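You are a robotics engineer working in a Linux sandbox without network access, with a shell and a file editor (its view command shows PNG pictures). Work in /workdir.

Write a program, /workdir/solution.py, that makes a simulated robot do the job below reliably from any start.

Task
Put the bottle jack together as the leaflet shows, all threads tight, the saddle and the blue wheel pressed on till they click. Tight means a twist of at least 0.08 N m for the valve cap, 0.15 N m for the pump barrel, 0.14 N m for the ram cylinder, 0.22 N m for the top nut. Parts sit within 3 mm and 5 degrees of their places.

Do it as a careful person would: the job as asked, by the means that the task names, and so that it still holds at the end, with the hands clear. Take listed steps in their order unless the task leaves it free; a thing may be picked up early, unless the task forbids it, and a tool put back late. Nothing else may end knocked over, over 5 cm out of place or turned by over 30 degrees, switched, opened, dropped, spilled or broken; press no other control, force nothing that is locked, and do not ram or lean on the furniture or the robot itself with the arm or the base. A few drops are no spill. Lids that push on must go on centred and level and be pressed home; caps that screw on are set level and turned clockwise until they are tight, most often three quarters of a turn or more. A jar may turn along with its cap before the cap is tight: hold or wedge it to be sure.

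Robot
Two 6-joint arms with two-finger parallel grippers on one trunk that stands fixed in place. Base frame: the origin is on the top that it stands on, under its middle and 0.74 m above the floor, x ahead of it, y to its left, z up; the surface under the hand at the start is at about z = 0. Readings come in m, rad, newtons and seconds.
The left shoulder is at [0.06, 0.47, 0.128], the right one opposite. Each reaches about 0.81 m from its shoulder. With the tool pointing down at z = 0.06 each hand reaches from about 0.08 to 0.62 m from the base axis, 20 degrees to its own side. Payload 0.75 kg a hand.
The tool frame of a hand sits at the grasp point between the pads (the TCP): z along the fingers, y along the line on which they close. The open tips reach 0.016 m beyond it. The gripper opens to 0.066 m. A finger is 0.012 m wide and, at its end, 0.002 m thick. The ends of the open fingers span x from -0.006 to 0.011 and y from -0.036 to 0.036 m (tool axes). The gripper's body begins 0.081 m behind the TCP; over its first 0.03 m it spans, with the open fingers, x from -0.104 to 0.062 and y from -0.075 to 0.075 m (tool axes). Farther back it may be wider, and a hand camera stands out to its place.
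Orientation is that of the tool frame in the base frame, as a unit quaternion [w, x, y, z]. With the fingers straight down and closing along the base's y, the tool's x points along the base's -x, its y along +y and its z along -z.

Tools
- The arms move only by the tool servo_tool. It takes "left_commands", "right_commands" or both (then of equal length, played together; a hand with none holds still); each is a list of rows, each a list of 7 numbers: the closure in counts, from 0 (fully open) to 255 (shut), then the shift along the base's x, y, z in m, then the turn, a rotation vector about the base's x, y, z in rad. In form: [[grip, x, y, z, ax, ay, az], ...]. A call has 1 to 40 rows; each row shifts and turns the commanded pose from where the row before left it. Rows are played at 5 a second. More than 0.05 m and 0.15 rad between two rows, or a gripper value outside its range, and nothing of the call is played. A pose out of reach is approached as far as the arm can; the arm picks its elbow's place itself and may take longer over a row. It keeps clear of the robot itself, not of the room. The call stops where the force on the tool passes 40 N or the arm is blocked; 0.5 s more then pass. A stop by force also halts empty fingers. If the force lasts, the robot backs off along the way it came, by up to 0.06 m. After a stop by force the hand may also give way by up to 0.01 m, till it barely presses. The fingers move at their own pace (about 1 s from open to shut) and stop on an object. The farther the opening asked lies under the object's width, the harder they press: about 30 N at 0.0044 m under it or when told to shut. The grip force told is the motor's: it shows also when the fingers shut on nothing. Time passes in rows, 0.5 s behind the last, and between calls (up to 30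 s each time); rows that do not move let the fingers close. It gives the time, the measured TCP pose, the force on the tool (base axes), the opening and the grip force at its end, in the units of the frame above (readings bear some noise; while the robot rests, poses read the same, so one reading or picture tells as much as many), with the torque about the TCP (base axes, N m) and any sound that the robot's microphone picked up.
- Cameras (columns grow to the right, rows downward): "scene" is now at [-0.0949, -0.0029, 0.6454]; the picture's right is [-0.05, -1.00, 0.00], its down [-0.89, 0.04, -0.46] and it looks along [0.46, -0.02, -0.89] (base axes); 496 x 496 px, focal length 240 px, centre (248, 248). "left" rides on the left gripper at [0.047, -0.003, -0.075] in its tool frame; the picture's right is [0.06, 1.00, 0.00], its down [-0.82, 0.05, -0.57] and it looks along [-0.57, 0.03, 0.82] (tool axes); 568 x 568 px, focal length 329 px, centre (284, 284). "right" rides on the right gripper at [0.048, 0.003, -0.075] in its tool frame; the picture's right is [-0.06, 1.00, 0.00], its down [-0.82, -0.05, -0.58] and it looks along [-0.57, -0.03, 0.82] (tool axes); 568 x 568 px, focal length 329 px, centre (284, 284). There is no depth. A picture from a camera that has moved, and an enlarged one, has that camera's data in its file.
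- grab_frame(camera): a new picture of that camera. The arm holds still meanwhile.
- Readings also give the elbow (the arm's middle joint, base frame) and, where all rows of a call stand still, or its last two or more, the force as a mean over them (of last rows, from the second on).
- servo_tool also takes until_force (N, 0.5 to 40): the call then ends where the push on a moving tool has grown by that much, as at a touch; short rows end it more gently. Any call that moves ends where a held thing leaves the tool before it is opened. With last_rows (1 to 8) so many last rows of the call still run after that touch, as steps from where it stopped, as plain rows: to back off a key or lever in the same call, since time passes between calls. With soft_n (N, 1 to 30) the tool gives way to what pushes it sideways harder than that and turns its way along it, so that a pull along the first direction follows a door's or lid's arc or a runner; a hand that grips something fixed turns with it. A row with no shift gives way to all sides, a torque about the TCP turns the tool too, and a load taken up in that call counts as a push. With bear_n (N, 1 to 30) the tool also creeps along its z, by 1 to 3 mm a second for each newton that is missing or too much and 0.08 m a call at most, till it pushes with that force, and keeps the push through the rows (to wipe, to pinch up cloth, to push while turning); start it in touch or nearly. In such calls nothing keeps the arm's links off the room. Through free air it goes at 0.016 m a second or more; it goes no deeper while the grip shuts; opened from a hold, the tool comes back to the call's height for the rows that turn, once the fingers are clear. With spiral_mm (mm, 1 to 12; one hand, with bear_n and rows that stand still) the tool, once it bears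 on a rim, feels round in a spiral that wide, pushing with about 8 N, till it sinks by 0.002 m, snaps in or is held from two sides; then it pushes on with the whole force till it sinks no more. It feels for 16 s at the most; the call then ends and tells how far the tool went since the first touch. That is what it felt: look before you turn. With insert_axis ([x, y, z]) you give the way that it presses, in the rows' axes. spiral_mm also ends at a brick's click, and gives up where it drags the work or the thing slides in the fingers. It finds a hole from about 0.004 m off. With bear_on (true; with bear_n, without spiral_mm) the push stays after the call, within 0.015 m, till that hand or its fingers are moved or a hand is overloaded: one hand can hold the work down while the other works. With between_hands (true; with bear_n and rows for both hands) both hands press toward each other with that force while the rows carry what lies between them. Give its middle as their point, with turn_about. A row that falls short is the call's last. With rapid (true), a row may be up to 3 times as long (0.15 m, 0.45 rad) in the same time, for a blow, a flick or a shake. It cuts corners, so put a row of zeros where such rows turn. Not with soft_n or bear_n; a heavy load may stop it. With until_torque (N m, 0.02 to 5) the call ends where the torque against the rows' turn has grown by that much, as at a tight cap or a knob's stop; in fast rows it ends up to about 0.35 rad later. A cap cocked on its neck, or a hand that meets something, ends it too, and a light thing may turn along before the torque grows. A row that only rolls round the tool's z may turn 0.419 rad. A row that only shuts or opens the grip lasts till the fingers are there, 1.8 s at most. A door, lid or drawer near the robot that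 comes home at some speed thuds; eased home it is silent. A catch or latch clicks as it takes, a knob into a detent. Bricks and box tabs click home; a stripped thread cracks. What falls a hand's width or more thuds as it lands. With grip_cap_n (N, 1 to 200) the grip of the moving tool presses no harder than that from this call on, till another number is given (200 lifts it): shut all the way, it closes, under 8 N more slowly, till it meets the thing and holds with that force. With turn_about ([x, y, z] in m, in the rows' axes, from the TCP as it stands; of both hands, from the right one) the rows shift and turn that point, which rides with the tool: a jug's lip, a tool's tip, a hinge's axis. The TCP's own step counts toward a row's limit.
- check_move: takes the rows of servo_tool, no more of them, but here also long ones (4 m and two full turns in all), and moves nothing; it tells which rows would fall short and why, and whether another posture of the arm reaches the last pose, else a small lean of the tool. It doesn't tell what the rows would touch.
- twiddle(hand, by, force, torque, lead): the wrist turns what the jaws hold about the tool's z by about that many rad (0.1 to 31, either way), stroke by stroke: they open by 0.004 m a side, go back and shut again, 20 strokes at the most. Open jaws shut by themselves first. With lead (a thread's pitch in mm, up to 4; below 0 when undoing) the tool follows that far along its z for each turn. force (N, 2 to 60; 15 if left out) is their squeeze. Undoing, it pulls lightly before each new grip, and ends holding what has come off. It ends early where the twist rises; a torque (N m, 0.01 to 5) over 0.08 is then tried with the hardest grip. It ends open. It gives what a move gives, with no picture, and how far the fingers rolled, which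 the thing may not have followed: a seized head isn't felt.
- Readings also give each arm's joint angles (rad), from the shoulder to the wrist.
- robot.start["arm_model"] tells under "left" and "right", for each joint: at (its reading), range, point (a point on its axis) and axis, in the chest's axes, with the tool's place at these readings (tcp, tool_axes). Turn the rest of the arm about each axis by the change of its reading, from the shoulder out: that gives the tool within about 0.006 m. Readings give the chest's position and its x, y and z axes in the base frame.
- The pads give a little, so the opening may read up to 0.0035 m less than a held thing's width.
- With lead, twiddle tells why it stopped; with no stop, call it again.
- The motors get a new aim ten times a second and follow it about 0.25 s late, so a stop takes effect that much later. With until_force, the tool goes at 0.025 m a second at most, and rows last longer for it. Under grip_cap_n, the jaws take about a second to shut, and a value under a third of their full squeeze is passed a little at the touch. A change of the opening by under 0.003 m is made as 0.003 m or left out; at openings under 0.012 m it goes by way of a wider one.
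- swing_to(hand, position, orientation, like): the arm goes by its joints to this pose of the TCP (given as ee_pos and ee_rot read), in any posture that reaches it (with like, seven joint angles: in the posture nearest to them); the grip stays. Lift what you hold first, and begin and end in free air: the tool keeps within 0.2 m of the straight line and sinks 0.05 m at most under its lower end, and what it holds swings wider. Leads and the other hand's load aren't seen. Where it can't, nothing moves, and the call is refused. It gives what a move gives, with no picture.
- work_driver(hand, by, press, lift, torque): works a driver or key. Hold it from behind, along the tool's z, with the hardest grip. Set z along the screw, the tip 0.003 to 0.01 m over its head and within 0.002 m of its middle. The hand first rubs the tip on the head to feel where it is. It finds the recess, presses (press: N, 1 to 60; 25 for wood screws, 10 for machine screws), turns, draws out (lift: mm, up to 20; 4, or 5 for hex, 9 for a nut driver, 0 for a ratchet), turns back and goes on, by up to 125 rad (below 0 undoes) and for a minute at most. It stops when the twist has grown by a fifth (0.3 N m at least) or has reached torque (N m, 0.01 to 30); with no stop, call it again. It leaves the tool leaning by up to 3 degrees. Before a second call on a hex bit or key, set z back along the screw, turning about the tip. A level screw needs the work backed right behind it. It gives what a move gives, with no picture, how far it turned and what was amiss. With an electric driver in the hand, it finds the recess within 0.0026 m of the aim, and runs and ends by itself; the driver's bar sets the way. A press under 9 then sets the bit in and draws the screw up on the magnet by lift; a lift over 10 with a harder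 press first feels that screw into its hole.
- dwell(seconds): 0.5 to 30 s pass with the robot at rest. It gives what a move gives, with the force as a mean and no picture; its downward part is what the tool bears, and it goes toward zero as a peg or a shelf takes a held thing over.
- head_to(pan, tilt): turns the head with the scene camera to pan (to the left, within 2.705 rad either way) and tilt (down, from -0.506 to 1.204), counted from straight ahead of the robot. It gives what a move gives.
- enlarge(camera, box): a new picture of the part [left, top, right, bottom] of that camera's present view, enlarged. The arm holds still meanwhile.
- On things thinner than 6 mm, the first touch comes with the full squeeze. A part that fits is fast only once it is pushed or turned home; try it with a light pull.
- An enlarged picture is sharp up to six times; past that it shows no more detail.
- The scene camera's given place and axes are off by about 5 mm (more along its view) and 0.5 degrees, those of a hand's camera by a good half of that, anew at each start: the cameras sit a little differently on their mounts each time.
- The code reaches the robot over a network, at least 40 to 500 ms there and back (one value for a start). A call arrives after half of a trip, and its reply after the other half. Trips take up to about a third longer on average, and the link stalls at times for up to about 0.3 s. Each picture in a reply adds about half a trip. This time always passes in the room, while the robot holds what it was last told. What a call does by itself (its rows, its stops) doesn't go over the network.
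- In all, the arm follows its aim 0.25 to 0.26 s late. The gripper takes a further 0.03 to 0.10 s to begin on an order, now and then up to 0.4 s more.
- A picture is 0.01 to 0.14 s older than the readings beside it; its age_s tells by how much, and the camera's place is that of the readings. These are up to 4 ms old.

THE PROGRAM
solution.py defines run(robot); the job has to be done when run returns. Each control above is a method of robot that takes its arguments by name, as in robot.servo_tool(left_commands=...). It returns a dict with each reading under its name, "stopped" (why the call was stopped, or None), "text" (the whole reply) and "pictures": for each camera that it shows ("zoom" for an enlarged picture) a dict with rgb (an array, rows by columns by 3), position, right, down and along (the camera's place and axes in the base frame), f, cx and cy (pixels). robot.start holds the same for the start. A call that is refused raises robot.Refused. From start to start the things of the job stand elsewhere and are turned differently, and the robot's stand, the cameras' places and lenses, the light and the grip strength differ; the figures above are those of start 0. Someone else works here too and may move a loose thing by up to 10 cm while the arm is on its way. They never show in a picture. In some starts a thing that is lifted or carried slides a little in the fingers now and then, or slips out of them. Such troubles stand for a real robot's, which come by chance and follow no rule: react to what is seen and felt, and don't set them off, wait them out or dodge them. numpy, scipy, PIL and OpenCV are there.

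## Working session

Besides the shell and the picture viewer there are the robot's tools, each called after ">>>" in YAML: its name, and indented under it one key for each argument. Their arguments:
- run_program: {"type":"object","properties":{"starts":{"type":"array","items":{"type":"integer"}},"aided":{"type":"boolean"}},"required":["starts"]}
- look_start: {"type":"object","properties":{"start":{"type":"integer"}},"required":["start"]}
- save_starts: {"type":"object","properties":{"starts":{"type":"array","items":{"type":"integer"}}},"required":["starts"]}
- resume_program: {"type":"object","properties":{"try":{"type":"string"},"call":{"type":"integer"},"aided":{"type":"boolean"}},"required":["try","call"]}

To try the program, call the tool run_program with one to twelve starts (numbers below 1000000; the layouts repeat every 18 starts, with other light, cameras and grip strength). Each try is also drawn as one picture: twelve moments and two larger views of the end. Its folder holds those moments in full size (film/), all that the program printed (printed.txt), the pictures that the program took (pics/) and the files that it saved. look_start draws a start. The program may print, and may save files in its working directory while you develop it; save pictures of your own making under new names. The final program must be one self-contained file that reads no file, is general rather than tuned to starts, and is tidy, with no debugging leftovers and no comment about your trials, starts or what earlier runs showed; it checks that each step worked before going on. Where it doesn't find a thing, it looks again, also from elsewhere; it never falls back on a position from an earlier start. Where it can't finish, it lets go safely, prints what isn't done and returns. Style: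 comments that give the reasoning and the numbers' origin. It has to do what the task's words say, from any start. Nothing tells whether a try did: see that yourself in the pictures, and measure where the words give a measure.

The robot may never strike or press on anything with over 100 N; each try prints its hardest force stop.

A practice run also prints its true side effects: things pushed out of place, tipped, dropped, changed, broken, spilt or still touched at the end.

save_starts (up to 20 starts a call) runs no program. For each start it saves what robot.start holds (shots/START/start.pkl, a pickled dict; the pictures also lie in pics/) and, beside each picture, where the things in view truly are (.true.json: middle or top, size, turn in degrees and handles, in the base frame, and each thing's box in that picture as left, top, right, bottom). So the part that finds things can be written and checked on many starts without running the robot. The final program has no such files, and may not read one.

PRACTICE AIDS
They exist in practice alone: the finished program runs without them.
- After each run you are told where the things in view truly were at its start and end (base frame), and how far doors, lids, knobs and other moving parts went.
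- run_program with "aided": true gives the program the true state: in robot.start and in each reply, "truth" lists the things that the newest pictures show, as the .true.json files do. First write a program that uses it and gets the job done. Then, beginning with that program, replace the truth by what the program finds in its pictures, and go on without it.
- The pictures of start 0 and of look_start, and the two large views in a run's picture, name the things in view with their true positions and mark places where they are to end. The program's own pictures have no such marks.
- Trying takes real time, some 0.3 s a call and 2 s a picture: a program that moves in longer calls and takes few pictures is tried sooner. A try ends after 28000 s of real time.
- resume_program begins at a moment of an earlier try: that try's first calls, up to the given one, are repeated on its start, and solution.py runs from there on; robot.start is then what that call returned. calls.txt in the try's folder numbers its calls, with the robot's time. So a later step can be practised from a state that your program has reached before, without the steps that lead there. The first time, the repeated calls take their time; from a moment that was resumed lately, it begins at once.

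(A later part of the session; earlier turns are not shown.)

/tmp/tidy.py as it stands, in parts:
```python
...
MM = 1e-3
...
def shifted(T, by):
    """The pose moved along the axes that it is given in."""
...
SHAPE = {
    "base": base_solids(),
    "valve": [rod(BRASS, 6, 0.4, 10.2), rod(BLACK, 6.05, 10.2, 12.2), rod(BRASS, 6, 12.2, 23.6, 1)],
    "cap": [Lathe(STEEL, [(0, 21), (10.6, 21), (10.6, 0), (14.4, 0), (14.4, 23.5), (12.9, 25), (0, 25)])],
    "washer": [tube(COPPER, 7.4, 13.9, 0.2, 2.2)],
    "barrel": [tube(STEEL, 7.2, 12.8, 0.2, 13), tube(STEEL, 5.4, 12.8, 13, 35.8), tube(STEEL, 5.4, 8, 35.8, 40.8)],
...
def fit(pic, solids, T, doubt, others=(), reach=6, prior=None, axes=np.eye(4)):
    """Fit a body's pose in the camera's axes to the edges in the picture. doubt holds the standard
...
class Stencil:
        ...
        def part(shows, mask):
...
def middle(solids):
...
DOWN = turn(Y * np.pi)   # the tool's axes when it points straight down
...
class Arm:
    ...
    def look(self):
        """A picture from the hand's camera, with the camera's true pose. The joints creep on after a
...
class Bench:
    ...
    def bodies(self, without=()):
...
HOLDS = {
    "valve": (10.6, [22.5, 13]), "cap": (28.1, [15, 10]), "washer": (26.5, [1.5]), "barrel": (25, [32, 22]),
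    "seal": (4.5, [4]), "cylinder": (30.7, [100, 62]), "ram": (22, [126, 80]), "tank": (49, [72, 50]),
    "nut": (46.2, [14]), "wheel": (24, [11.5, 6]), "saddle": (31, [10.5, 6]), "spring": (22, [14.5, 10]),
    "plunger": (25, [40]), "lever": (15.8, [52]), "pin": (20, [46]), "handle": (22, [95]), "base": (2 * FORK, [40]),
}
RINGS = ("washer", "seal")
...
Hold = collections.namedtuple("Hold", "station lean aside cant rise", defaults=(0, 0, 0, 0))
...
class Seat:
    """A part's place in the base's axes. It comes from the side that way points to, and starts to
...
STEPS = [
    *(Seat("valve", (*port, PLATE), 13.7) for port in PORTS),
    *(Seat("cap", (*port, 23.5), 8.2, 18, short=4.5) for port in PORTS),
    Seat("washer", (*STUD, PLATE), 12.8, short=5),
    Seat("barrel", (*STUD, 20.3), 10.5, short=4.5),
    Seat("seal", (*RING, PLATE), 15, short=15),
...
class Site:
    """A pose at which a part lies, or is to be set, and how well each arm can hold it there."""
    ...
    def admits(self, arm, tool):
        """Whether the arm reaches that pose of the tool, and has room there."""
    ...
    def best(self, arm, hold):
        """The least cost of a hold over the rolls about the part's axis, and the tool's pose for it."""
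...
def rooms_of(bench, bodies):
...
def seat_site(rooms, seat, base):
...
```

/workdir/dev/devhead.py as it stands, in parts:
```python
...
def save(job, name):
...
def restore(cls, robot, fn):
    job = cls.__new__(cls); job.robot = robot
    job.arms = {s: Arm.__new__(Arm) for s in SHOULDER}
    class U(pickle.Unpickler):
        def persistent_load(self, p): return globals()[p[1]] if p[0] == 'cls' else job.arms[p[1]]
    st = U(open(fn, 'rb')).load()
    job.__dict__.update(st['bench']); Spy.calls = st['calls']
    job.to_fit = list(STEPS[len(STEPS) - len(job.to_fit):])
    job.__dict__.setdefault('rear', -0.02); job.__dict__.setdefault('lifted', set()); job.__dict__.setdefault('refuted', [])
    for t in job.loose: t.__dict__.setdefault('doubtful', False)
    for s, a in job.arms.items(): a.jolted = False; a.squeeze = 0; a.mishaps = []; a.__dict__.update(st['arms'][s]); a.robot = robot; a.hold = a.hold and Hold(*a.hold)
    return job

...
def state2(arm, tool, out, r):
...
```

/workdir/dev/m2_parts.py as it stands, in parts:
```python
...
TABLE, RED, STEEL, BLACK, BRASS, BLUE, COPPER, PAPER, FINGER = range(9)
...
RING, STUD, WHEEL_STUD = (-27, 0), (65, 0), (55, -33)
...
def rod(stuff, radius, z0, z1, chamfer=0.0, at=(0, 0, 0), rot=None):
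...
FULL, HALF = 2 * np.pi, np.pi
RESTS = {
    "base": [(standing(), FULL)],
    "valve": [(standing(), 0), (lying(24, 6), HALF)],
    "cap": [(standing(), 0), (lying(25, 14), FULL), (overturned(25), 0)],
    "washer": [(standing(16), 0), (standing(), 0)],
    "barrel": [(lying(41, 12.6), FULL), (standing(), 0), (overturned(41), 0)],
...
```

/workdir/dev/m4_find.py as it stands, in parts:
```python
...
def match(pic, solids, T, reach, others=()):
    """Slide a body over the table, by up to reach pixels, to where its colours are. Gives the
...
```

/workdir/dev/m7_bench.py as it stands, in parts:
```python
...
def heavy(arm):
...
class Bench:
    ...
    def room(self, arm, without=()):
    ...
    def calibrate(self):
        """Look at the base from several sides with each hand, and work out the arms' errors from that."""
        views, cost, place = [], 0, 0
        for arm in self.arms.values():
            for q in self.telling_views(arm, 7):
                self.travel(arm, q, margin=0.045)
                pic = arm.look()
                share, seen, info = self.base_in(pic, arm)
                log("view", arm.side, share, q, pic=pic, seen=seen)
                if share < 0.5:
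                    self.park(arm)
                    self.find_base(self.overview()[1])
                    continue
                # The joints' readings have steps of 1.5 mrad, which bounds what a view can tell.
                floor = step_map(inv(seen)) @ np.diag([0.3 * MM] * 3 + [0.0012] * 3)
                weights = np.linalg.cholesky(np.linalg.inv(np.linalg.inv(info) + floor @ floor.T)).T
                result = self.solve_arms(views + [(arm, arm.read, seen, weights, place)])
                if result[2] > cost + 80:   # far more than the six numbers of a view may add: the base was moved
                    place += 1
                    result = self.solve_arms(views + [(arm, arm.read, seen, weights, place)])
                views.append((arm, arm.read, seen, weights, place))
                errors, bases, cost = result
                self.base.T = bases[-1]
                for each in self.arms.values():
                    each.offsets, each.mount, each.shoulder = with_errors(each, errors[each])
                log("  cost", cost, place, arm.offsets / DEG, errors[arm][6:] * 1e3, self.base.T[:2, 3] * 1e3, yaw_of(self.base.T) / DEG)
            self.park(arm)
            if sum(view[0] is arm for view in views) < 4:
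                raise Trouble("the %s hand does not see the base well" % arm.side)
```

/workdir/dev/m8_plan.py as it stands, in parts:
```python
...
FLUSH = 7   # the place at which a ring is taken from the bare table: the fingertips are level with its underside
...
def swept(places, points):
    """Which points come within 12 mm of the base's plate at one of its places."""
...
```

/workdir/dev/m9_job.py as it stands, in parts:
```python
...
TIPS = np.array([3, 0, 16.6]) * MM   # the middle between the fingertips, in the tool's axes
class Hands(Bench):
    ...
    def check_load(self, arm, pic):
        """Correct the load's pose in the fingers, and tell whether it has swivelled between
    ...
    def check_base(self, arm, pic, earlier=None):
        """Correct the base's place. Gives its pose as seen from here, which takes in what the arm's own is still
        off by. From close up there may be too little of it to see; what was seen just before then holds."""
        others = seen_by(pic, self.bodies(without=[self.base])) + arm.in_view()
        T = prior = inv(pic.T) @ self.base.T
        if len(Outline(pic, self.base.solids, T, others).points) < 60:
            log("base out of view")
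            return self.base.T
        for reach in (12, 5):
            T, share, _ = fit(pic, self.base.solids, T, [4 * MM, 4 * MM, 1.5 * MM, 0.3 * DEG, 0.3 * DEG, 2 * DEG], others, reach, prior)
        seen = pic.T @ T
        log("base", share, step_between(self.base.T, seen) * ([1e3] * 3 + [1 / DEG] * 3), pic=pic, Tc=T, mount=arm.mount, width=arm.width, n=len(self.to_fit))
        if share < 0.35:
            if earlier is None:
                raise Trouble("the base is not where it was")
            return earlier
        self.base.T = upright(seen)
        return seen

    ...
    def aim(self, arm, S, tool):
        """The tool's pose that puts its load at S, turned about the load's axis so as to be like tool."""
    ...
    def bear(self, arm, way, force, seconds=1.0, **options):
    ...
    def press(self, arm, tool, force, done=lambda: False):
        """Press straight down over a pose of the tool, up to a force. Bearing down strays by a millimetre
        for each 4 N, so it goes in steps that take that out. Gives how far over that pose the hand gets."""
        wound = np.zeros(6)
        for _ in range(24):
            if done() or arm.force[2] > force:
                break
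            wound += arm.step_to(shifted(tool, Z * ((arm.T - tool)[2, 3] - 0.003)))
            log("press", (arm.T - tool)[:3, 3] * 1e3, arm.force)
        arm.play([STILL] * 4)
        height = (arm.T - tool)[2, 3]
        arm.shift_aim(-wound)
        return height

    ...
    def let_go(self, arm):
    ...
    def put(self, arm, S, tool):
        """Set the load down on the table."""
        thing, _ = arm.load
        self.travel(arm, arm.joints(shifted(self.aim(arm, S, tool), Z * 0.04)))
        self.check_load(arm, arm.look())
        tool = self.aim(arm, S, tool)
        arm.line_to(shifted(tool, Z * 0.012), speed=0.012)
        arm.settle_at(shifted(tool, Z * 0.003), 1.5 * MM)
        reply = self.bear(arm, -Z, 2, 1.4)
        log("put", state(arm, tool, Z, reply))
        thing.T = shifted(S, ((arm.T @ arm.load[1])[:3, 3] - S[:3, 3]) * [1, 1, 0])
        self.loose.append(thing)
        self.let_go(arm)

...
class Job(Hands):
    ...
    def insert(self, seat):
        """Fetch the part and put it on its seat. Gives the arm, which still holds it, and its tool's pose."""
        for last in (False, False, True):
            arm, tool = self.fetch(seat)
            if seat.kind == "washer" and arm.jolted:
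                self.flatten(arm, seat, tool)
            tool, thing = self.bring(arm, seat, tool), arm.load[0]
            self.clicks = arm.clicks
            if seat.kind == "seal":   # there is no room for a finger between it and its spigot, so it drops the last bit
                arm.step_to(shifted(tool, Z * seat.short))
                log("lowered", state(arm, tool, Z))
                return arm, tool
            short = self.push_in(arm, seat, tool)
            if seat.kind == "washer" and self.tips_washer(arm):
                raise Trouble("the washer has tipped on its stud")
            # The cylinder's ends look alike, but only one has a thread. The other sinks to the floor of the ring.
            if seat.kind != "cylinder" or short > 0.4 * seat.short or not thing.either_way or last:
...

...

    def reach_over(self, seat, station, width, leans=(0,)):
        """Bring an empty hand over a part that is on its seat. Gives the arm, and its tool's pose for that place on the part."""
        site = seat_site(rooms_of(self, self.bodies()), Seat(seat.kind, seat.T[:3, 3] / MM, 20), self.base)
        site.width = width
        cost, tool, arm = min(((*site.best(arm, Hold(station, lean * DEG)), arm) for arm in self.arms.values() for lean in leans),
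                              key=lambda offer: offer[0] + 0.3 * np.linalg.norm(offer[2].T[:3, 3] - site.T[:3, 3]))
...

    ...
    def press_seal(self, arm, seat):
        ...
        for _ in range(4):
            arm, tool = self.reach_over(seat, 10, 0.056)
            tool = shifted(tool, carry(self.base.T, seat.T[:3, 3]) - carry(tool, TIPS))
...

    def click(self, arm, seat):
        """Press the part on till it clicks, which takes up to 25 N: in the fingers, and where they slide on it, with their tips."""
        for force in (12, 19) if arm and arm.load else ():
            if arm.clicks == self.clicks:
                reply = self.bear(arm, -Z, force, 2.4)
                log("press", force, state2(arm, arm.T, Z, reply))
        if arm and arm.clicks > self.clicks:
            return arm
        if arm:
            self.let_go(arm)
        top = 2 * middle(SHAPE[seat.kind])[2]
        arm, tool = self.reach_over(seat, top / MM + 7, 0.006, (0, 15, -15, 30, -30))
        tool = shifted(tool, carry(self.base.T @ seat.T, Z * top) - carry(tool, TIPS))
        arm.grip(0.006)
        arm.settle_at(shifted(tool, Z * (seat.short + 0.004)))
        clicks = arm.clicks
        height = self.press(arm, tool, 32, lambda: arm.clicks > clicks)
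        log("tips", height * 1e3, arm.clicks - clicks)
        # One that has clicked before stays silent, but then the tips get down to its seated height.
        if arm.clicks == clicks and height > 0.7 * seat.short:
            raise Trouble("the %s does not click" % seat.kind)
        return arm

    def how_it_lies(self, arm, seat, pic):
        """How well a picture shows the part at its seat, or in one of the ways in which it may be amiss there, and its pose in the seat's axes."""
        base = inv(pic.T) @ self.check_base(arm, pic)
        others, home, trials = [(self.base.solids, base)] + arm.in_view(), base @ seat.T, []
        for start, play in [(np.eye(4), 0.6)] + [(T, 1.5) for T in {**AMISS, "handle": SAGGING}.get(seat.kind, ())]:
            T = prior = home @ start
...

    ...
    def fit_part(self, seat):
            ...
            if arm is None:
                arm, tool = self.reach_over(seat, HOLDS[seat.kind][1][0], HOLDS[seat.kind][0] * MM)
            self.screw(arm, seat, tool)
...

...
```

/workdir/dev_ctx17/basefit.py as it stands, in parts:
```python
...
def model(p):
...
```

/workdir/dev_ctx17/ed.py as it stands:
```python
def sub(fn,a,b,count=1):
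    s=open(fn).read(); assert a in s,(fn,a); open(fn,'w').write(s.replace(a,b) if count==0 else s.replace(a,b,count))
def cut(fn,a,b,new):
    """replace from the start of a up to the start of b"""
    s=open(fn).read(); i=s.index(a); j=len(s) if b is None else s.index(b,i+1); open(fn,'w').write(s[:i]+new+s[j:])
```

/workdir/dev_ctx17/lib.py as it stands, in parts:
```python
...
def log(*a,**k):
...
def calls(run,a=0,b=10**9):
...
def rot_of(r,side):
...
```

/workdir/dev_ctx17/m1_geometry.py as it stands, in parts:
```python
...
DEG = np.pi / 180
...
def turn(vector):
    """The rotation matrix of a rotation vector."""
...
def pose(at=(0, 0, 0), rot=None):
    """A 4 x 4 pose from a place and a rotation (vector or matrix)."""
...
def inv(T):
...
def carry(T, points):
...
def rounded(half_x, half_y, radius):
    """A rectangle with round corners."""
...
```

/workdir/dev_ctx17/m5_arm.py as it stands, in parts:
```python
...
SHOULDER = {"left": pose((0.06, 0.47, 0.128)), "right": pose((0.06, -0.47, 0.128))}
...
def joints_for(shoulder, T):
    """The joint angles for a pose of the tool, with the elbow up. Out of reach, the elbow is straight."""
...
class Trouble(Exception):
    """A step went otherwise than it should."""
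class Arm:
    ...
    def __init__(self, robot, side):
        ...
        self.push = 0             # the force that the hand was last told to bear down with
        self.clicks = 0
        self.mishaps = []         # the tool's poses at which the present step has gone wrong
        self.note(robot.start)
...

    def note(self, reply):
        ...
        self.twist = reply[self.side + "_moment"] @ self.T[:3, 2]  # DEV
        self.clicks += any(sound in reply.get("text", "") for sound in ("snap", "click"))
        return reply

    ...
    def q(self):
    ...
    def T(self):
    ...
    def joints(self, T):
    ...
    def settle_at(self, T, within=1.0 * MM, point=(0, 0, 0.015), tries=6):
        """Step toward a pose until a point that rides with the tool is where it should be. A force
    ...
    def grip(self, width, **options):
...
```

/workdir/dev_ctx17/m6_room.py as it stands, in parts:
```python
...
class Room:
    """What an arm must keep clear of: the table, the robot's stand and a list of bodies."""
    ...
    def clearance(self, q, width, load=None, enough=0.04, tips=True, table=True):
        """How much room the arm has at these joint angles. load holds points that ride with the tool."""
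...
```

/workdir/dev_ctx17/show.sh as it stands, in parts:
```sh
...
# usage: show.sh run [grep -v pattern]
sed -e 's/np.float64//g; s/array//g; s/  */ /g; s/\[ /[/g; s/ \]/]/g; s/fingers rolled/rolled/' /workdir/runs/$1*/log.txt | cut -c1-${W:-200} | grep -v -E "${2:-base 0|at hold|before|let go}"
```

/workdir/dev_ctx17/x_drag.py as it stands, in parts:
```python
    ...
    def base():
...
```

```bash
cd /workdir/runs; ls 056_start170 | grep -v state_; for d in 056_*; do echo -n "${d: -3}: "; grep -a -c "snap\|click" $d/replies.txt; done | paste -sd' '; grep -a -h -o "heard[^\n]*" 056_*/replies.txt | sed 's/[0-9.]\+/N/g' | sort | uniq -c | sort -rn | head; grep -a -n "snap\|click" 056_start170/replies.txt | cut -c1-200; awk -F'[][]' '$2>=1322 && $2<=1374' 056_start170/log.txt | grep -av "advance\|trim" | sed 's/np.float64//g' | cut -c1-130; ls 056_start170/pics | grep true | head -3
```

```text
calls.pkl
calls.txt
film
film.png
log.pkl
log.txt
pics
printed.txt
replies.txt
solution.py
163: 2 164: 2 165: 2 166: 2 168: 2 170: 1 171: 2 173: 2 174: 2 176: 2 177: 2 179: 2
     23 heard: s
      3 heard: thud | stopped i
      1 heard: thud | stops so far: N, the hardest at N N | stopped i
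2734:    clock: 1970.3 | left_ee_pos: [0.202, 0.1932, 0.1873] | left_force: [-2.1, 3.6, 21.1] | left_moment: [0.29, 0.23, 0.0] | left_width: 0.0065 | left_grasp_force: 2.0 | heard: snap
[1328] bear left 10.4 side [0.84 0.87 0.  ] tilt [ 0.05 -0.5   0.11] F [0.37 0.24 6.41] w 23.9 
[1329] spiral left 2.2 side [0.26 1.39 0.  ] tilt [-0.01 -2.17  0.02] F [ 0.02 -0.05  8.06] w 23.9 the right tool went since the f
[1330] bear left 2.4 side [0.4 1.6 0. ] tilt [ 0.06 -2.26  0.  ] F [-1.46 -4.11  7.14] w 23.9 
[1331] press 12 left 0.0 side [0. 0.] rot 0 F [-2.54 -8.17 12.57] w 23.9 
[1332] press 19 left 0.0 side [0. 0.] rot 0 F [ -4.02 -12.11  18.  ] w 23.9 
[1334] let go [261.26 126.16  39.28] [ 0.04 -0.74  2.03]
[1337] reach over wheel 0.212 left [-0.25  0.93]
[1342] base 0.353 [ 0.34  1.32  0.62  0.16  0.01 -0.85]
[1346] press [0.16 0.53 5.59] [-0.4 -0.6  2.4]
[1347] press [ 0.87 -0.86  3.98] [0.1 1.  1.8]
[1348] press [ 0.78 -0.95  3.48] [ 0.2 -1.6  6.5]
[1349] press [ 0.88 -1.46  3.08] [ 0.1 -2.5  8.8]
[1350] press [ 0.09 -2.34  2.07] [ 0.8 -4.1  8.8]
[1351] press [-0.11 -2.14  1.97] [-2.2  0.1 10.5]
[1352] press [-0.11 -2.05  1.98] [ 1.3 -0.9 12.6]
[1353] press [-0.11 -2.24  1.97] [-1.  -2.7 15. ]
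[1354] press [ 0.19 -2.54  1.88] [-1.8  0.1 17. ]
[1355] press [ 0.19 -2.54  1.78] [-1.1 -1.9 17.9]
[1356] press [ 0.3  -2.63  1.77] [-0.4 -3.7 21.2]
[1357] press [ 0.2  -2.53  1.76] [ 0.8 -7.9 23. ]
[1358] press [-0.21 -1.85  1.98] [-1.5 -2.5 19.6]
[1359] press [-0.11 -1.95  1.98] [-0.7 -4.2 23.2]
[1360] press [ 0.19 -2.24  1.78] [ 0.7 -8.  28.6]
[1361] press [ 0.3  -2.44  1.77] [ 0.  -9.9 30.7]
[1362] press [-0.01 -2.05  1.88] [ 0.3 -5.2 28. ]
[1363] press [-0.01 -1.95  1.88] [-0.9 -6.1 31.9]
[1364] press [ 0.09 -1.94  1.78] [  2.1 -12.2  35.9]
[1366] tips 1.776 0
[1366] let go [258.87 121.44  56.11] [-0.3 -2.4  7.7]
[1371] base 0.386 [-0.56  0.63  0.32 -0.13 -0.11  1.02]
[1371] seated wheel 0.187 0.187 [ 0.04 -0.04 -0.03] 0.058
[1374] base 0.499 [-0.04  0.63 -0.06 -0.14  0.02  1.67]
[1374] seated wheel 0.831 0.831 [-0.19  0.13  2.11] 0.003
[1374] saved 12 wall 2073 cpu 127 clock 1900
[1374] plan saddle 0.190 left tilts [0, 0] to [201.91 197.47 154.5 ] cam [ 0.26 -0.97] hold Hold(station=10.5, lean=0.0, aside=0, 
```

```bash
cd /workdir/runs; python3 -c "
from PIL import Image
im=Image.open('056_start170/film.png'); im.crop((120,700,520,900)).resize((1200,600),Image.LANCZOS).save('/tmp/a.png')"
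```

```text
(no output)
```

View /tmp/a.png

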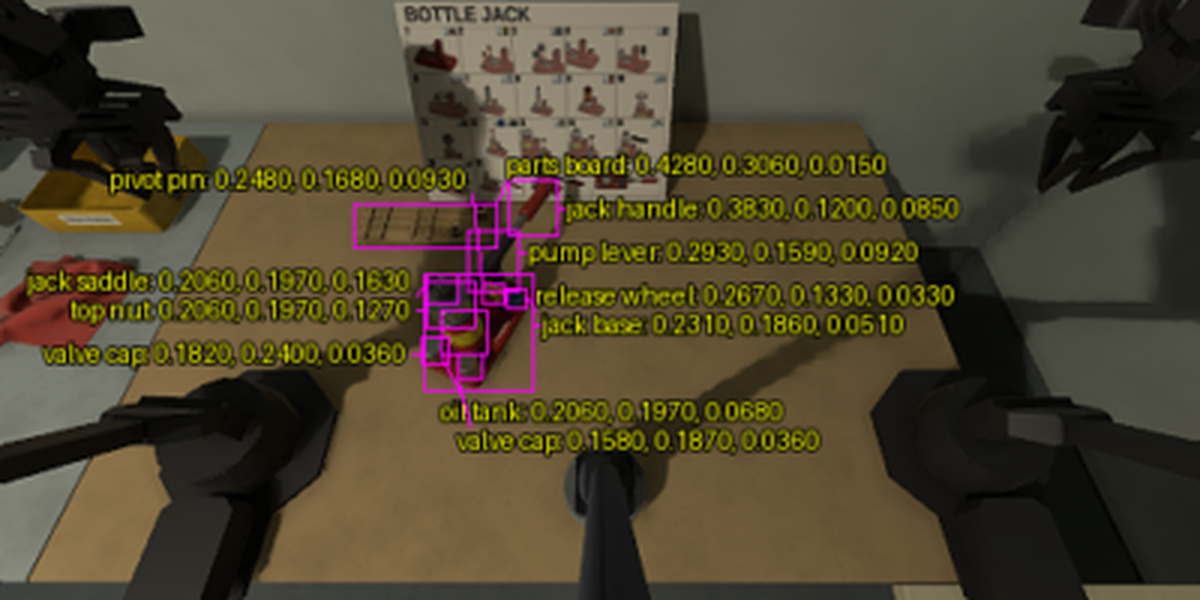

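```bash
cd /workdir/dev; export OMP_NUM_THREADS=1; grep -n "WHEEL_STUD" m2*.py | cut -c1-220; cat > /tmp/t.py <<'E'
from lib import *
import re
np.set_printoptions(precision=1)
for d in sorted(glob.glob('../runs/056_*')):
  run=os.path.basename(d); L=open(d+'/log.txt').read().split('\n'); groups=[]; cur=None
  for l in L:
    if 'reach over wheel' in l or 'reach over saddle' in l: cur=dict(kind=l.split()[3],side=l.split()[5],calls=[],end=''); groups.append(cur)
    elif cur is not None and re.match(r'\[\d+\] press \[',l): cur['calls'].append((int(l[1:l.index(']')]),np.array(re.findall(r'-?\d+\.\d*',l)[:3],float)))
    elif cur is not None and (' tips ' in l or 'TROUBLE' in l): cur['end']=l[:22]; cur=None
  if not groups: continue
  job=restore(Job,None,d+'/state_11.pkl'); B=restore(Job,None,d+'/state_12.pkl').base.T; job.base.T=B; C={c[0]:c for c in calls(run)}
  for g in groups:
    arm=job.arms[g['side']]; room=Room(arm,[job.base.body]); out=[]
    for n,off in g['calls']:
        c=C[n]; r=c[-1] if isinstance(c[-1],dict) else c[3]
        arm.read=joints_for(SHOULDER[arm.side],pose(r[arm.side+'_ee_pos'],rot_of(r,arm.side)))
        out.append((carry(inv(B)@arm.T,TIPS)*1e3-[*WHEEL_STUD,0] if g['kind']=='wheel' else carry(inv(B)@arm.T,TIPS)*1e3-[*RING,0],B[:3,:3].T@r[arm.side+'_force'],(inv(B)@arm.T)[:2,2]/DEG,room.clearance(arm.q,.006,enough=.02,tips=False)*1e3))
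    k=next(i for i,o in enumerate(out) if o[1][2]>5 or i==len(out)-1)
    print(run[-3:],g['kind'],g['side'][0],'rad',(B[:3,:3].T@turn(Z*arm.q[0])@X)[:2],'touch',out[k][0],'end',out[-1][0],'F',out[-1][1],'tilt',out[-1][2],'clr %.1f'%out[-1][3],g['end'])
E
python3 - < /tmp/t.py; python3 v.py 056_start170 1342base,1374seatedr 500
```

```text
11:RING, STUD, WHEEL_STUD = (-27, 0), (65, 0), (55, -33)
38:              rod(RED, 8, PLATE, 22.3, at=(*WHEEL_STUD, 0)), rod(STEEL, 4, 22.3, 32.7, at=(*WHEEL_STUD, 0))]
163 wheel l rad [-0.9 -0.4] touch [ 1.1 -1.1 41.8] end [ 0.2 -2.4 40.8] F [16.2 -2.8 31.1] tilt [-4.2 14. ] clr 9.8 [1913] TROUBLE the lef
163 wheel l rad [-0.9 -0.4] touch [ 0.7  0.1 41.9] end [-0.8 -1.8 41.2] F [ 9.7 -1.4 34.7] tilt [-4.3 14.2] clr 13.3 [1956] tips 2.261 0
163 wheel l rad [-0.9 -0.4] touch [ 0.1  1.  42.2] end [-0.1  0.2 40.6] F [10.4  2.7 20.3] tilt [-13.    7.4] clr 9.4 [1999] tips 1.676 1
163 saddle r rad [ 0.9 -0.3] touch [  0.7  -1.4 169.1] end [  0.3  -0.9 168.3] F [ 1.1 -0.8 21.1] tilt [0.2 0.2] clr 20.0 [2083] tips -2.200 1
164 wheel r rad [0.2 1. ] touch [ 0.1  0.6 41.8] end [ 0.3  0.1 40.7] F [-1.4 -8.  22. ] tilt [-3.9 14.3] clr 7.6 [1513] tips 1.782 1
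166 wheel r rad [-0.9  0.4] touch [-1.   0.8 41.6] end [-0.7  0.4 40.1] F [ 3.4 -1.8 18.2] tilt [-4.1 14.6] clr 7.7 [1431] tips 1.203 1
170 wheel l rad [ 0.8 -0.7] touch [ 0.1 -4.5 42.3] end [-0.  -5.6 40.6] F [  6.9 -10.3  35.9] tilt [-2.7 14.4] clr 16.4 [1366] tips 1.776 0
170 saddle l rad [ 0.8 -0.6] touch [  0.7   0.2 170.7] end [  0.8   0.5 170.2] F [-3.4  2.4 21.1] tilt [ 0.4 -0.2] clr 20.0 [1431] tips -0.782 1
171 wheel r rad [0. 1.] touch [-0.6  0.7 42.4] end [-0.7  0.4 41. ] F [-0.3 -5.  15.6] tilt [-4.2 14.6] clr 7.6 [1643] tips 2.069 1
171 saddle r rad [-0.2  1. ] touch [ -1.1   0.9 172.3] end [ -0.4   0.2 170.9] F [-0.8 -0.5 23.2] tilt [-4.  14.7] clr 20.0 [1723] tips 0.438 1
173 saddle l rad [0.8 0.6] touch [  1.1  -1.1 170.7] end [  0.5  -1.3 169.3] F [-2.6 -2.8 19.8] tilt [-0.1 -0.1] clr 20.0 [1605] tips -1.157 1
174 saddle r rad [-0.6  0.8] touch [ -0.4   0.4 170.6] end [ -0.7   1.  169.2] F [ 0.3  0.6 21.7] tilt [ 4.  14.8] clr 20.0 [1506] tips -1.360 1
176 wheel l rad [0.9 0.5] touch [ 0.3 -0.1 42.9] end [ 0.8 -0.7 41.3] F [-2.9 -4.4 18.1] tilt [-3.8 14.4] clr 12.2 [1645] tips 2.407 1
177 saddle l rad [-0.8 -0.6] touch [  1.3   0.4 170.9] end [  0.8   0.3 170.2] F [ 6.4  5.1 23.1] tilt [-0.7 -0.2] clr 20.0 [1911] tips -0.277 1
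```

View /tmp/a.png

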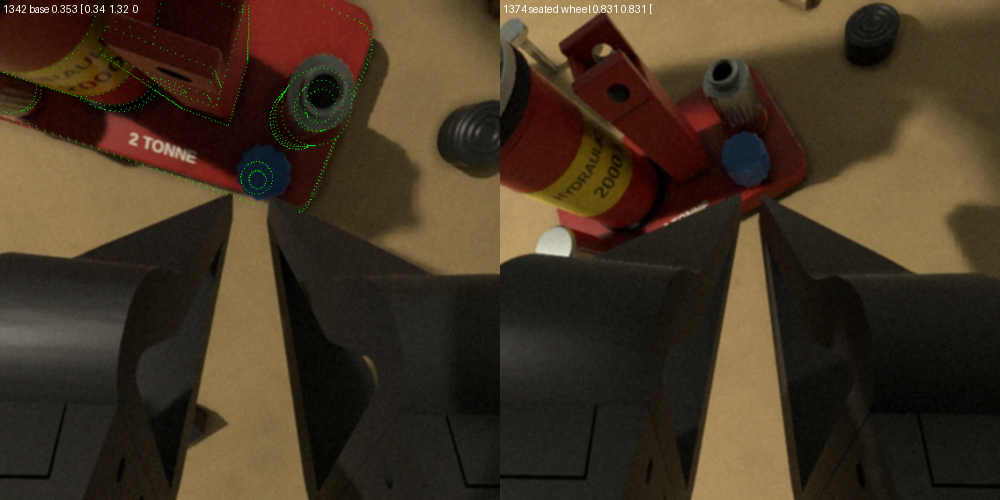

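```bash
cd /workdir/dev; export OMP_NUM_THREADS=1; cat > /tmp/e.py <<'E'
from ed import *
f='m9_job.py'
sub(f,'self.clicks = arm.clicks\n','for each in self.arms.values():\n                each.clicked = False\n')
cut(f,'    def click(self, arm, seat):','    def how_it_lies','''    def click(self, arm, seat):
        """Press the part on till it clicks, which takes up to 25 N: in the fingers, and where they slide on it, with
        their tips. Only the sound counts, as the catch lets it sink by a mere millimetre."""
        def clicked():
            return any(each.clicked for each in self.arms.values())

        for force in (12, 19) if arm and arm.load else ():
            if not clicked():
                reply = self.bear(arm, -Z, force, 2.4)
                log("press", force, state2(arm, arm.T, Z, reply))
        if clicked():
            return arm
        if arm:
            self.let_go(arm)
        top = 2 * middle(SHAPE[seat.kind])[2]
        # Leaning fingers touch with a corner, 4 mm from their middle. That goes over the stud, or it would cock the part.
        arm, tool = self.reach_over(seat, [Hold(top / MM + 7, lean * DEG, rise=-2) for lean in (0, 15, -15, 30, -30)], 0.006)
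        corner = TIPS - X * 4 * MM * np.clip(tool[2, 0] / 0.2, -1, 1)
        tool = shifted(tool, carry(self.base.T @ seat.T, Z * top) - carry(tool, corner))
        arm.grip(0.006)
        arm.settle_at(shifted(tool, Z * (seat.short + 0.004)))
        height = self.press(arm, tool, 32, clicked)
        log("tips", height * 1e3, clicked())
        if not clicked():
            raise Trouble("the %s does not click" % seat.kind)
        return arm

''')
sub(f,'''    def reach_over(self, seat, station, width, leans=(0,)):
        """Bring an empty hand over a part that is on its seat. Gives the arm, and its tool's pose for that place on the part."""''','''    def reach_over(self, seat, holds, width):
        """Bring an empty hand over a part that is on its seat. Gives the arm, and its tool's pose for the best of these holds."""''')
sub(f,'site.best(arm, Hold(station, lean * DEG)), arm) for arm in self.arms.values() for lean in leans)','site.best(arm, hold), arm) for arm in self.arms.values() for hold in holds)')
sub(f,'self.reach_over(seat, 10, 0.056)','self.reach_over(seat, [Hold(10)], 0.056)')
sub(f,'self.reach_over(seat, HOLDS[seat.kind][1][0], ','self.reach_over(seat, [Hold(HOLDS[seat.kind][1][0])], ')
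sub(f,'if done() or arm.force[2] > force:','if done() or arm.force[2] > force or np.linalg.norm(arm.force) > 34:   # the robot stops at 40 N')
f='m5_arm.py'
sub(f,'        self.clicks = 0\n','        self.clicked = False      # whether a click has been heard since the present part was brought to its seat\n')
sub(f,'self.clicks += any(','self.clicked |= any(')
E
python3 - < /tmp/e.py; grep -n "clicks\|reach_over" m*.py t_fake.py devhead.py | cut -c1-120; sed -i 's/a.jolted = False; a.squeeze = 0;/a.jolted = a.clicked = False; a.squeeze = 0;/' devhead.py; sed -n '/def click/,/def how_it/p' m9*.py | tail -6; cat tidy.py
cat > /tmp/t.py <<'E'
from lib import *
for d in sorted(glob.glob('../runs/056_*')):
  job=restore(Job,None,d+'/state_11.pkl'); seat=STEPS[12]; job.loose=[t for t in job.loose if t.kind!='wheel']
  site = seat_site(rooms_of(job, job.bodies()), Seat(seat.kind, seat.T[:3, 3] / MM, 20), job.base); site.width=.006
  o=sorted(((*site.best(a,Hold(16.6+7,l*DEG,rise=-2)),a,l) for a in job.arms.values() for l in (0,15,-15,30,-30)),key=lambda o:o[0])
  c,tool,a,l=o[0]
  corner = TIPS - X * 4 * MM * np.clip(tool[2, 0] / 0.2, -1, 1)
  tool = shifted(tool, carry(job.base.T @ seat.T, Z * .0176) - carry(tool, corner))
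  print(d[-3:],[(round(float(x[0]),2),x[2].side[0],x[3]) for x in o[:4]],corner*1e3,round(Room(a,job.bodies()).clearance(a.joints(tool),.006,tips=False)*1e3,1))
E
python3 - < /tmp/t.py
```

```text
m9_job.py:703:    def reach_over(self, seat, holds, width):
m9_job.py:760:            arm, tool = self.reach_over(seat, [Hold(10)], 0.056)
m9_job.py:775:        """Press the part on till it clicks, which takes up to 25 N: in the fingers, and where they slide 
m9_job.py:790:        arm, tool = self.reach_over(seat, [Hold(top / MM + 7, lean * DEG, rise=-2) for lean in (0, 15, -15
m9_job.py:851:                arm, tool = self.reach_over(seat, [Hold(HOLDS[seat.kind][1][0])], HOLDS[seat.kind][0] * MM
        log("tips", height * 1e3, clicked())
        if not clicked():
            raise Trouble("the %s does not click" % seat.kind)
        return arm

    def how_it_lies(self, arm, seat, pic):
"""Builds the final single file from the modules: no logs, no DEV lines."""
import ast, glob, re, sys
src=''.join(open(f).read() for f in sorted(glob.glob('/workdir/dev/m[0-9]*.py')))
src=src.replace('job.survey() if job.base.T is None else None  # DEV','job.survey()')
lines=[l for l in src.split('\n') if not l.rstrip().endswith('# DEV') and not l.lstrip().startswith('log(')]
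tree=ast.parse('\n'.join(lines))
for fn in ast.walk(tree):
    if isinstance(fn,ast.FunctionDef):
        names=[n for n in ast.walk(fn) if isinstance(n,ast.Name)]
        used={n.id for n in names if isinstance(n.ctx,ast.Load)}
        for n in names:
            if n.id not in used and n.id!='_':
                if n.id=='reply': lines[n.lineno-1]=lines[n.lineno-1].replace('reply = ','')
                else: print('unused variable',fn.name,n.id)
        for a in fn.args.args:
            if a.arg not in used and a.arg!='self': print('unused argument',fn.name,a.arg)
out='\n'.join(lines); tree=ast.parse(out)
used={n.id for n in ast.walk(tree) if isinstance(n,ast.Name) and isinstance(n.ctx,ast.Load)}|{n.attr for n in ast.walk(tree) if isinstance(n,ast.Attribute) and isinstance(n.ctx,ast.Load)}
defined=set()
for n in ast.walk(tree):
    if isinstance(n,(ast.FunctionDef,ast.ClassDef)): defined.add(n.name)
    if isinstance(n,ast.Attribute) and isinstance(n.ctx,ast.Store): defined.add(n.attr)
    if isinstance(n,ast.alias): defined.add(n.asname or n.name)
    if isinstance(n,ast.Name) and isinstance(n.ctx,ast.Store): defined.add(n.id)
print('never used:',sorted(defined-used-{'run','__init__','_'}))
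import builtins
args={a.arg for n in ast.walk(tree) if isinstance(n,ast.arguments) for a in n.args+n.kwonlyargs+[x for x in (n.vararg,n.kwarg) if x]}
print('undefined:',sorted({n.id for n in ast.walk(tree) if isinstance(n,ast.Name)}-defined-args-set(dir(builtins))))
print('lines',len(lines),'over 130:',sum(len(l)>130 for l in lines),'over 140:',sum(len(l)>140 for l in lines),'longest',max(map(len,lines)))
open(sys.argv[1] if len(sys.argv)>1 else '/tmp/tidy.py','w').write(out)
163 [(0.28, 'l', 15), (0.28, 'l', -15), (0.33, 'l', 30), (0.39, 'l', -30)] [-1.   0.  16.6] 7.7
164 [(0.25, 'r', -15), (0.27, 'r', 15), (0.34, 'r', -30), (0.36, 'r', 30)] [ 7.   0.  16.6] 5.8
165 [(0.24, 'l', 15), (0.26, 'r', 15), (0.26, 'r', -15), (0.28, 'l', -15)] [-1.   0.  16.6] 7.7
166 [(0.24, 'l', 15), (0.25, 'r', -15), (0.26, 'r', 15), (0.28, 'l', -15)] [-1.   0.  16.6] 7.7
168 [(0.22, 'l', 15), (0.29, 'l', -15), (0.31, 'l', 30), (0.4, 'l', -30)] [-1.   0.  16.6] 7.7
170 [(0.21, 'l', 15), (0.31, 'l', -15), (0.34, 'r', -30), (0.36, 'l', 30)] [-1.   0.  16.6] 7.7
171 [(0.24, 'r', -15), (0.3, 'r', 15), (0.34, 'r', -30), (0.37, 'r', 30)] [ 7.   0.  16.6] 5.8
173 [(0.24, 'l', 15), (0.26, 'r', -15), (0.28, 'l', -15), (0.3, 'r', 15)] [-1.   0.  16.6] 7.7
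174 [(0.24, 'r', -15), (0.36, 'r', -30), (0.36, 'r', 30), (0.37, 'r', 15)] [ 7.   0.  16.6] 7.5
176 [(0.25, 'l', 15), (0.26, 'r', 15), (0.28, 'l', -15), (0.3, 'r', -15)] [-1.   0.  16.6] 8.9
177 [(0.22, 'l', 15), (0.3, 'l', -15), (0.32, 'l', 30), (0.4, 'l', -30)] [-1.   0.  16.6] 7.7
179 [(0.25, 'r', -15), (0.26, 'r', 15), (0.28, 'l', -15), (0.29, 'l', 15)] [ 7.   0.  16.6] 7.5
```

```bash
cd /workdir/dev; export OMP_NUM_THREADS=1; cat > /tmp/e.py <<'E'
from ed import *
f='m9_job.py'
sub(f,'''        self.check_load(arm, arm.look())
        tool = self.aim(arm, S, tool)
''','''        swivelled = self.check_load(arm, arm.look()) and thing.kind not in RINGS
        tool = self.aim(arm, S, tool)
        if swivelled and not Site({arm: self.room(arm)}, thing.kind, S).admits(arm, tool):
            raise Trouble("the %s has swivelled in the fingers" % thing.kind)
''')
E
python3 - < /tmp/e.py; (timeout 400 python3 t_fake.py 056_start179/state_0.pkl > /tmp/fake.txt 2>&1 &) ; python3 tidy.py; sed -n 1,15p m1*.py; grep -n -v "log(" m*.py | awk -F: '{l=$0; sub(/^[^:]*:[^:]*:/,"",l); if (length(l)>130) print $1":"$2":"l}' | sed 's/_[a-z]*.py//'
```

```text
unused argument edges eye
unused variable click height
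never used: []
undefined: ['refusal', 'trouble']
lines 2870 over 130: 28 over 140: 3 longest 148
import collections
import contextlib
import functools
import itertools

import cv2
import numpy as np
from scipy.optimize import least_squares
from scipy.spatial.transform import Rotation

MM = 1e-3
DEG = np.pi / 180
X, Y, Z = np.eye(3)


m2:78:             rod(TABLE, 10, 6, 16, at=(58, -17, 0)), rod(TABLE, 5, 16, 23, at=(58, -17, 0)), rod(TABLE, 11, 6, 32, at=(100, 22, 0))],
m7:289:                    T = pose(seen.mean(axis=0) * [1, 1, 0], Z * np.arctan2(x @ v - y @ u, x @ u + y @ v)) @ pose(-model.mean(axis=0))
m7:302:        for roll, yaw in np.array([(0, 0), (-5, 0), (5, 0), *((0, side * yaw) for yaw in (10, 17, 24, 31) for side in (-1, 1))]) * DEG:
m8:105:    holds = [(Hold(station, lean * DEG, aside, rise=rise), 0.2 * rank) for lean in sorted([*range(-165, 181, 15), *between_steps], key=abs)
m8:106:             for rank, station in enumerate([FLUSH] if flush else HOLDS[kind][1]) for aside in ((WALL, -WALL) if kind == "seal" else (0,))]
m8:145:        burden = (np.array([elbow, wrist, tool[:3, 3]]) - arm.shoulder[:3, 3]) @ turn(Z * way[0][0]) @ X @ [9.3, 8.8, 3.9 + weight]
m8:202:        return any(self.best(arm, hold)[0] + extra < bound for hold, extra in ways_to_hold(self.kind, self.T) for arm in self.rooms)
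m8:265:    poses = [rack.T @ pose(np.array(at) * MM) @ RESTS[kind][0][0] for rack in bench.fixtures[1:] for kind, at in RACK if kind == "seal"]
m8:287:        detour = sum(np.linalg.norm((stage.T - end.T)[:2, 3]) for end in (starts[0], goal)) - np.linalg.norm((goal.T - thing.T)[:2, 3])
m8:349:        shoved = [shifted(B, -shove * unit(B[:3, 3])) @ pose(rot=Z * side * shove / 0.1) for side in (-1, 1) if seat in STEPS[-5:]]
m8:351:                or any(Move(Site(site.rooms, ring.kind, ring.T), site, bound).cost > bound for ring in rings if ring.kind == seat.kind)):
m8:380:            return any(room.clearance(q, 0.05, enough=0.008) < 0.008 for q in [*self.ways[0], *self.ways[-1], *(w[0] for w in self.ways)])
m8:382:        return [thing for thing in bench.loose if swept(self.places, carry(thing.T, skin_of(thing.kind))).any() or meets_hand(thing)]
m8:397:    rim, offers = np.array([(x, y, 10) for x, y in rounded(87, 47, 12)] + [(x, y, 10) for x in (-40, 0, 40) for y in (-47, 47)]) * MM, []
m8:398:    for dx, dy, yaw in itertools.product(np.arange(-0.2, 0.21, 0.025), np.arange(-0.2, 0.21, 0.025), np.arange(-120, 121, 15) * DEG):
m9:22:            if (unit(thing.centre - camera[:3, 3])[2] < -0.7 and np.mean(np.abs(seen[:, :2] / seen[:, 2:]).max(axis=1) < 0.8) > 0.9
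m9:95:            T, doubt = start, [slide * MM, min(slide, 1.2) * 0.6 * MM, slide * MM, min(swivel, 1) * DEG, swivel * DEG, min(swivel, 1) * DEG]
m9:104:            trials += [fitted(prior @ pads @ pose(rot=Y * swivel * DEG) @ inv(pads), 2, 6, (10, 4)) for swivel in range(-40, 41, 8)]
m9:125:            T, share, _ = fit(pic, self.base.solids, T, [4 * MM, 4 * MM, 1.5 * MM, 0.3 * DEG, 0.3 * DEG, 2 * DEG], others, reach, prior)
m9:223:        """Lower the aim, and bring the load over where it is with the tool at that pose; with wide, sweep it to and fro about there, by up
m9:224:        to so many mm along the tool's x and y. Only the wrist goes sideways, as the big joints jump by millimetres when they turn back."""
m9:332:        for way, share, cant, lean, roll, arm in itertools.product(ways[:9], shares, (0, 25, -25), (0, 30, -30), (0, HALF), rooms):
m9:336:            tool = pose(centre + way @ [0, behind, height], way @ turn(Z * roll) @ DOWN @ turn(X * cant * DEG) @ turn(Y * lean * DEG)) @ pose(-TIPS)
m9:338:            if not arm.mishaps_at(tool, 0.02) and all(leeway(q) > 0 and rooms[arm].clearance(q, 0, enough=MM) > 0 for q in map(arm.joints, path)):
m9:472:        for back in (seat.clear + 0.017, seat.depth + 0.006, seat.depth + 0.002) if frail else (seat.clear + 0.012, seat.depth + 0.002):
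m9:526:        """Push the load in lightly. Where it catches on a rim, feel round for the way in. Gives how far it is short of its seat."""
m9:804:        """How well a picture shows the part at its seat, or in one of the ways in which it may be amiss there, and its pose in the seat's axes."""
m9:895:        regrip = [arm for arm in self.arms.values() if heavy(arm) or arm.load and failures % (4 if seat.kind == "washer" else 2) == 0]
```

```bash
cd /workdir/dev; export OMP_NUM_THREADS=1; cat > /tmp/e.py <<'E'
from ed import *
sub('m1_geometry.py','import collections\n','''"""Puts the bottle jack together, in the leaflet's order.

The parts are found by fitting models of their shapes to the pictures. The arms' readings are off by degrees, so each
hand first looks at the jack's base from several sides, which tells its errors. If need be, the base is slid to where
the hands reach all of it. Then each part is looked at from close up, taken, turned by way of the table if it lies
the wrong way, felt into its seat, and screwed or pressed home. A step counts as done only if the part is then seen
or felt on its seat, its thread has twice stopped the wrist at 1.5 times the twist asked for, and its click has been
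heard. A step that goes wrong is tried again from what is seen then.

Poses are 4 x 4 matrices, in the robot's base frame and in m unless said otherwise.
"""

import collections
''')
f='m2_parts.py'
sub(f,'rod(TABLE, 5, 16, 23, at=(58, -17, 0)), rod(','rod(TABLE, 5, 16, 23, at=(58, -17, 0)),\n             rod(')
f='m7_bench.py'
sub(f,'''                    T = pose(seen.mean(axis=0) * [1, 1, 0], Z * np.arctan2(x @ v - y @ u, x @ u + y @ v)) @ pose(-model.mean(axis=0))''','''                    yaw = np.arctan2(x @ v - y @ u, x @ u + y @ v)
                    T = pose(seen.mean(axis=0) * [1, 1, 0], Z * yaw) @ pose(-model.mean(axis=0))''')
sub(f,'''        for roll, yaw in np.array([(0, 0), (-5, 0), (5, 0), *((0, side * yaw) for yaw in (10, 17, 24, 31) for side in (-1, 1))]) * DEG:''','''        turned = [(0, side * yaw) for yaw in (10, 17, 24, 31) for side in (-1, 1)]
        for roll, yaw in np.array([(0, 0), (-5, 0), (5, 0), *turned]) * DEG:''')
f='m8_plan.py'
sub(f,'''    holds = [(Hold(station, lean * DEG, aside, rise=rise), 0.2 * rank) for lean in sorted([*range(-165, 181, 15), *between_steps], key=abs)
             for rank, station in enumerate([FLUSH] if flush else HOLDS[kind][1]) for aside''','''    holds = [(Hold(station, lean * DEG, aside, rise=rise), 0.2 * rank)
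             for lean in sorted([*range(-165, 181, 15), *between_steps], key=abs)
             for rank, station in enumerate([FLUSH] if flush else HOLDS[kind][1])
             for aside''')
sub(f,'''        burden = (np.array([elbow, wrist, tool[:3, 3]]) - arm.shoulder[:3, 3]) @ turn(Z * way[0][0]) @ X @ [9.3, 8.8, 3.9 + weight]''','''        reaches = (np.array([elbow, wrist, tool[:3, 3]]) - arm.shoulder[:3, 3]) @ turn(Z * way[0][0]) @ X
        burden = reaches @ [9.3, 8.8, 3.9 + weight]''')
sub(f,'+ extra < bound for hold, extra','+ extra < bound\n                   for hold, extra')
sub(f,'@ RESTS[kind][0][0] for rack in','@ RESTS[kind][0][0]\n             for rack in')
sub(f,'''for end in (starts[0], goal)) - np.linalg''','''for end in (starts[0], goal))\n        detour -= np.linalg''')
sub(f,'shove / 0.1) for side','shove / 0.1)\n                  for side')
sub(f,'.cost > bound for ring in rings if','.cost > bound\n                       for ring in rings if')
sub(f,'< 0.008 for q in [*self.ways[0]','< 0.008\n                       for q in [*self.ways[0]')
sub(f,'for thing in bench.loose if swept(','for thing in bench.loose\n                if swept(')
sub(f,'''    rim, offers = np.array([(x, y, 10) for x, y in rounded(87, 47, 12)] + [(x, y, 10) for x in (-40, 0, 40) for y in (-47, 47)]) * MM, []
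    for dx, dy, yaw in itertools.product(np.arange(-0.2, 0.21, 0.025), np.arange(-0.2, 0.21, 0.025), np.arange''','''    rim = np.array([(x, y, 10) for x, y in [*rounded(87, 47, 12), *itertools.product((-40, 0, 40), (-47, 47))]]) * MM
    shifts, offers = np.arange(-0.2, 0.21, 0.025), []
    for dx, dy, yaw in itertools.product(shifts, shifts, np.arange''')
f='m9_job.py'
sub(f,'[2] < -0.7 and np.mean(','[2] < -0.7\n                    and np.mean(')
sub(f,'''            T, doubt = start, [slide * MM, min(slide, 1.2) * 0.6 * MM, slide * MM, min(swivel, 1) * DEG, swivel * DEG, min(swivel, 1) * DEG]''','''            T, across, rock = start, min(slide, 1.2) * 0.6, min(swivel, 1)   # the pads leave it little play these ways
            doubt = [slide * MM, across * MM, slide * MM, rock * DEG, swivel * DEG, rock * DEG]''')
sub(f,'(10, 4)) for swivel in range','(10, 4))\n                       for swivel in range')
sub(f,'''        for reach in (12, 5):
            T, share, _ = fit(pic, self.base.solids, T, [4 * MM, 4 * MM, 1.5 * MM, 0.3 * DEG, 0.3 * DEG, 2 * DEG], others''','''        doubt = [4 * MM, 4 * MM, 1.5 * MM, 0.3 * DEG, 0.3 * DEG, 2 * DEG]
        for reach in (12, 5):
            T, share, _ = fit(pic, self.base.solids, T, doubt, others''')
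sub(f,'''with wide, sweep it to and fro about there, by up
        to so many mm along the tool's x and y. Only the wrist goes sideways, as the big joints jump by millimetres when they turn back."""''','''with wide, sweep it
        to and fro about there, by up to so many mm along the tool's x and y. Only the wrist goes sideways,
        as the big joints jump by millimetres when they turn back."""''')
sub(f,'''        for way, share, cant, lean, roll, arm in itertools.product(ways[:9], shares, (0, 25, -25), (0, 30, -30), (0, HALF), rooms):''','''        choices = itertools.product(ways[:9], shares, (0, 25, -25), (0, 30, -30), (0, HALF), rooms)
        for way, share, cant, lean, roll, arm in choices:''')
sub(f,'''            tool = pose(centre + way @ [0, behind, height], way @ turn(Z * roll) @ DOWN @ turn(X * cant * DEG) @ turn(Y * lean * DEG)) @ pose(-TIPS)''','''            rot = way @ turn(Z * roll) @ DOWN @ turn(X * cant * DEG) @ turn(Y * lean * DEG)
            tool = pose(centre + way @ [0, behind, height], rot) @ pose(-TIPS)''')
sub(f,'''enough=MM) > 0 for q in map(arm.joints, path)):''','''enough=MM) > 0
                                                      for q in map(arm.joints, path)):''')
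sub(f,'''        for back in (seat.clear + 0.017, seat.depth + 0.006, seat.depth + 0.002) if frail else (seat.clear + 0.012, seat.depth + 0.002):''','''        halts = [seat.clear + 0.017, seat.depth + 0.006] if frail else [seat.clear + 0.012]
        for back in [*halts, seat.depth + 0.002]:''')
sub(f,'feel round for the way in. Gives how','feel round for the way in.\n        Gives how')
sub(f,'may be amiss there, and its pose','may be amiss there,\n        and its pose')
sub(f,'''        regrip = [arm for arm in self.arms.values() if heavy(arm) or arm.load and failures % (4 if seat.kind == "washer" else 2) == 0]''','''        due = failures % (4 if seat.kind == "washer" else 2) == 0
        regrip = [arm for arm in self.arms.values() if heavy(arm) or arm.load and due]''')
sub(f,'''        height = self.press(arm, tool, 32, clicked)
        log("tips", height * 1e3, clicked())''','''        self.press(arm, tool, 32, clicked)
        log("tips", clicked())''')
E
python3 - < /tmp/e.py; python3 tidy.py; sleep 100; tail -5 /tmp/fake.txt; grep -n -i "start [0-9]\|trial\b.*#\|#.*\(run\b\|runs\b\|tried\|earlier\|tuned\|so far\)" /tmp/tidy.py | cut -c1-160; grep -n '#\|"""' m3*.py m6*.py | sed -n 1,60p | cut -d: -f3- | cut -c1-140
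```

```text
unused argument edges eye
never used: []
undefined: ['refusal', 'trouble']
lines 2908 over 130: 0 over 140: 0 longest 130
handle 25 0.5
set down washer [0.25 0.38 0.  ]
set down seal [0.48 0.23 0.02]
set down ram [0.13 0.18 0.  ]
left None
1054:# keeps these points of a hand (mm, tool's axes) so far from the middle of the arm's foot, as check_move tells.
2383:PATIENCE = 7200   # seconds after which no step is tried anew; the job takes about a third of that
2644:            # the pads and joints give; thrice, if it should be longer than it has been so far.
# ---------------------------------------------------------------- pictures and edges
    """One picture. T is the camera's pose, with x to the right, y down and z along the view."""
        self.raw = shot["rgb"]  # DEV
        self.hues, self.level = None, 100   # the pixels' classes and the table's brightness, once worked out
        """Where points, given in the camera's axes, are in the picture."""
        """Every step-th pixel, row by row."""
    """The edges of one body that the camera should see, given what hides it."""
        # An edge that points at the camera has no direction in the picture.
        # Beside the outline of a round wall, the body itself comes well before the edge.
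        # Faces of one stuff differ by shading alone, which is less sure than a change of stuff.
    """How much of an edge there is at each step across the outline, within reach pixels.
    Shadows change brightness but hardly the hue, so a change of hue counts more."""
    # Where red paint meets anything else, the redness must change the right way.
    """For each row the offset of the best edge, favouring near ones, and how sure it is."""
    """Fit a body's pose in the camera's axes to the edges in the picture. doubt holds the standard
    share of the outline that lies on edges, and the 6 x 6 information that the picture gave."""
            # Neighbouring points err alike, so each counts as if it were unsure by 1.3 pixels and 0.3 mm.
    """One picture from enlarged parts of the same view."""
# ---------------------------------------------------------------- keeping clear
# The mast with its foot, and the arms' pedestals.
# The robot keeps its hands this far from its shoulders' axes, and refuses to go on otherwise. By its own readings, it also
# keeps these points of a hand (mm, tool's axes) so far from the middle of the arm's foot, as check_move tells.
    """Points on the hand in the tool's axes, each with the room that it wants beyond that of the tips."""
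    """What an arm must keep clear of: the table, the robot's stand and a list of bodies."""
        """The least distance of points from anything, less what each wants; at most enough."""
        """How much room the arm has at these joint angles. load holds points that ride with the tool."""
        # With the wrist bent far, the bracket on the hand can meet the arm's own forearm.
        # That needs no margin, nor does the robot's guard round the arm's foot, so these gaps count tenfold.
        """Joint angles that lead from start to goal through free air, or None. Two trees of free
        so much less is asked. A steady way tilts the hand no more than its ends ask for."""
        # How far the hand gets by a radian of each joint, roughly.
```

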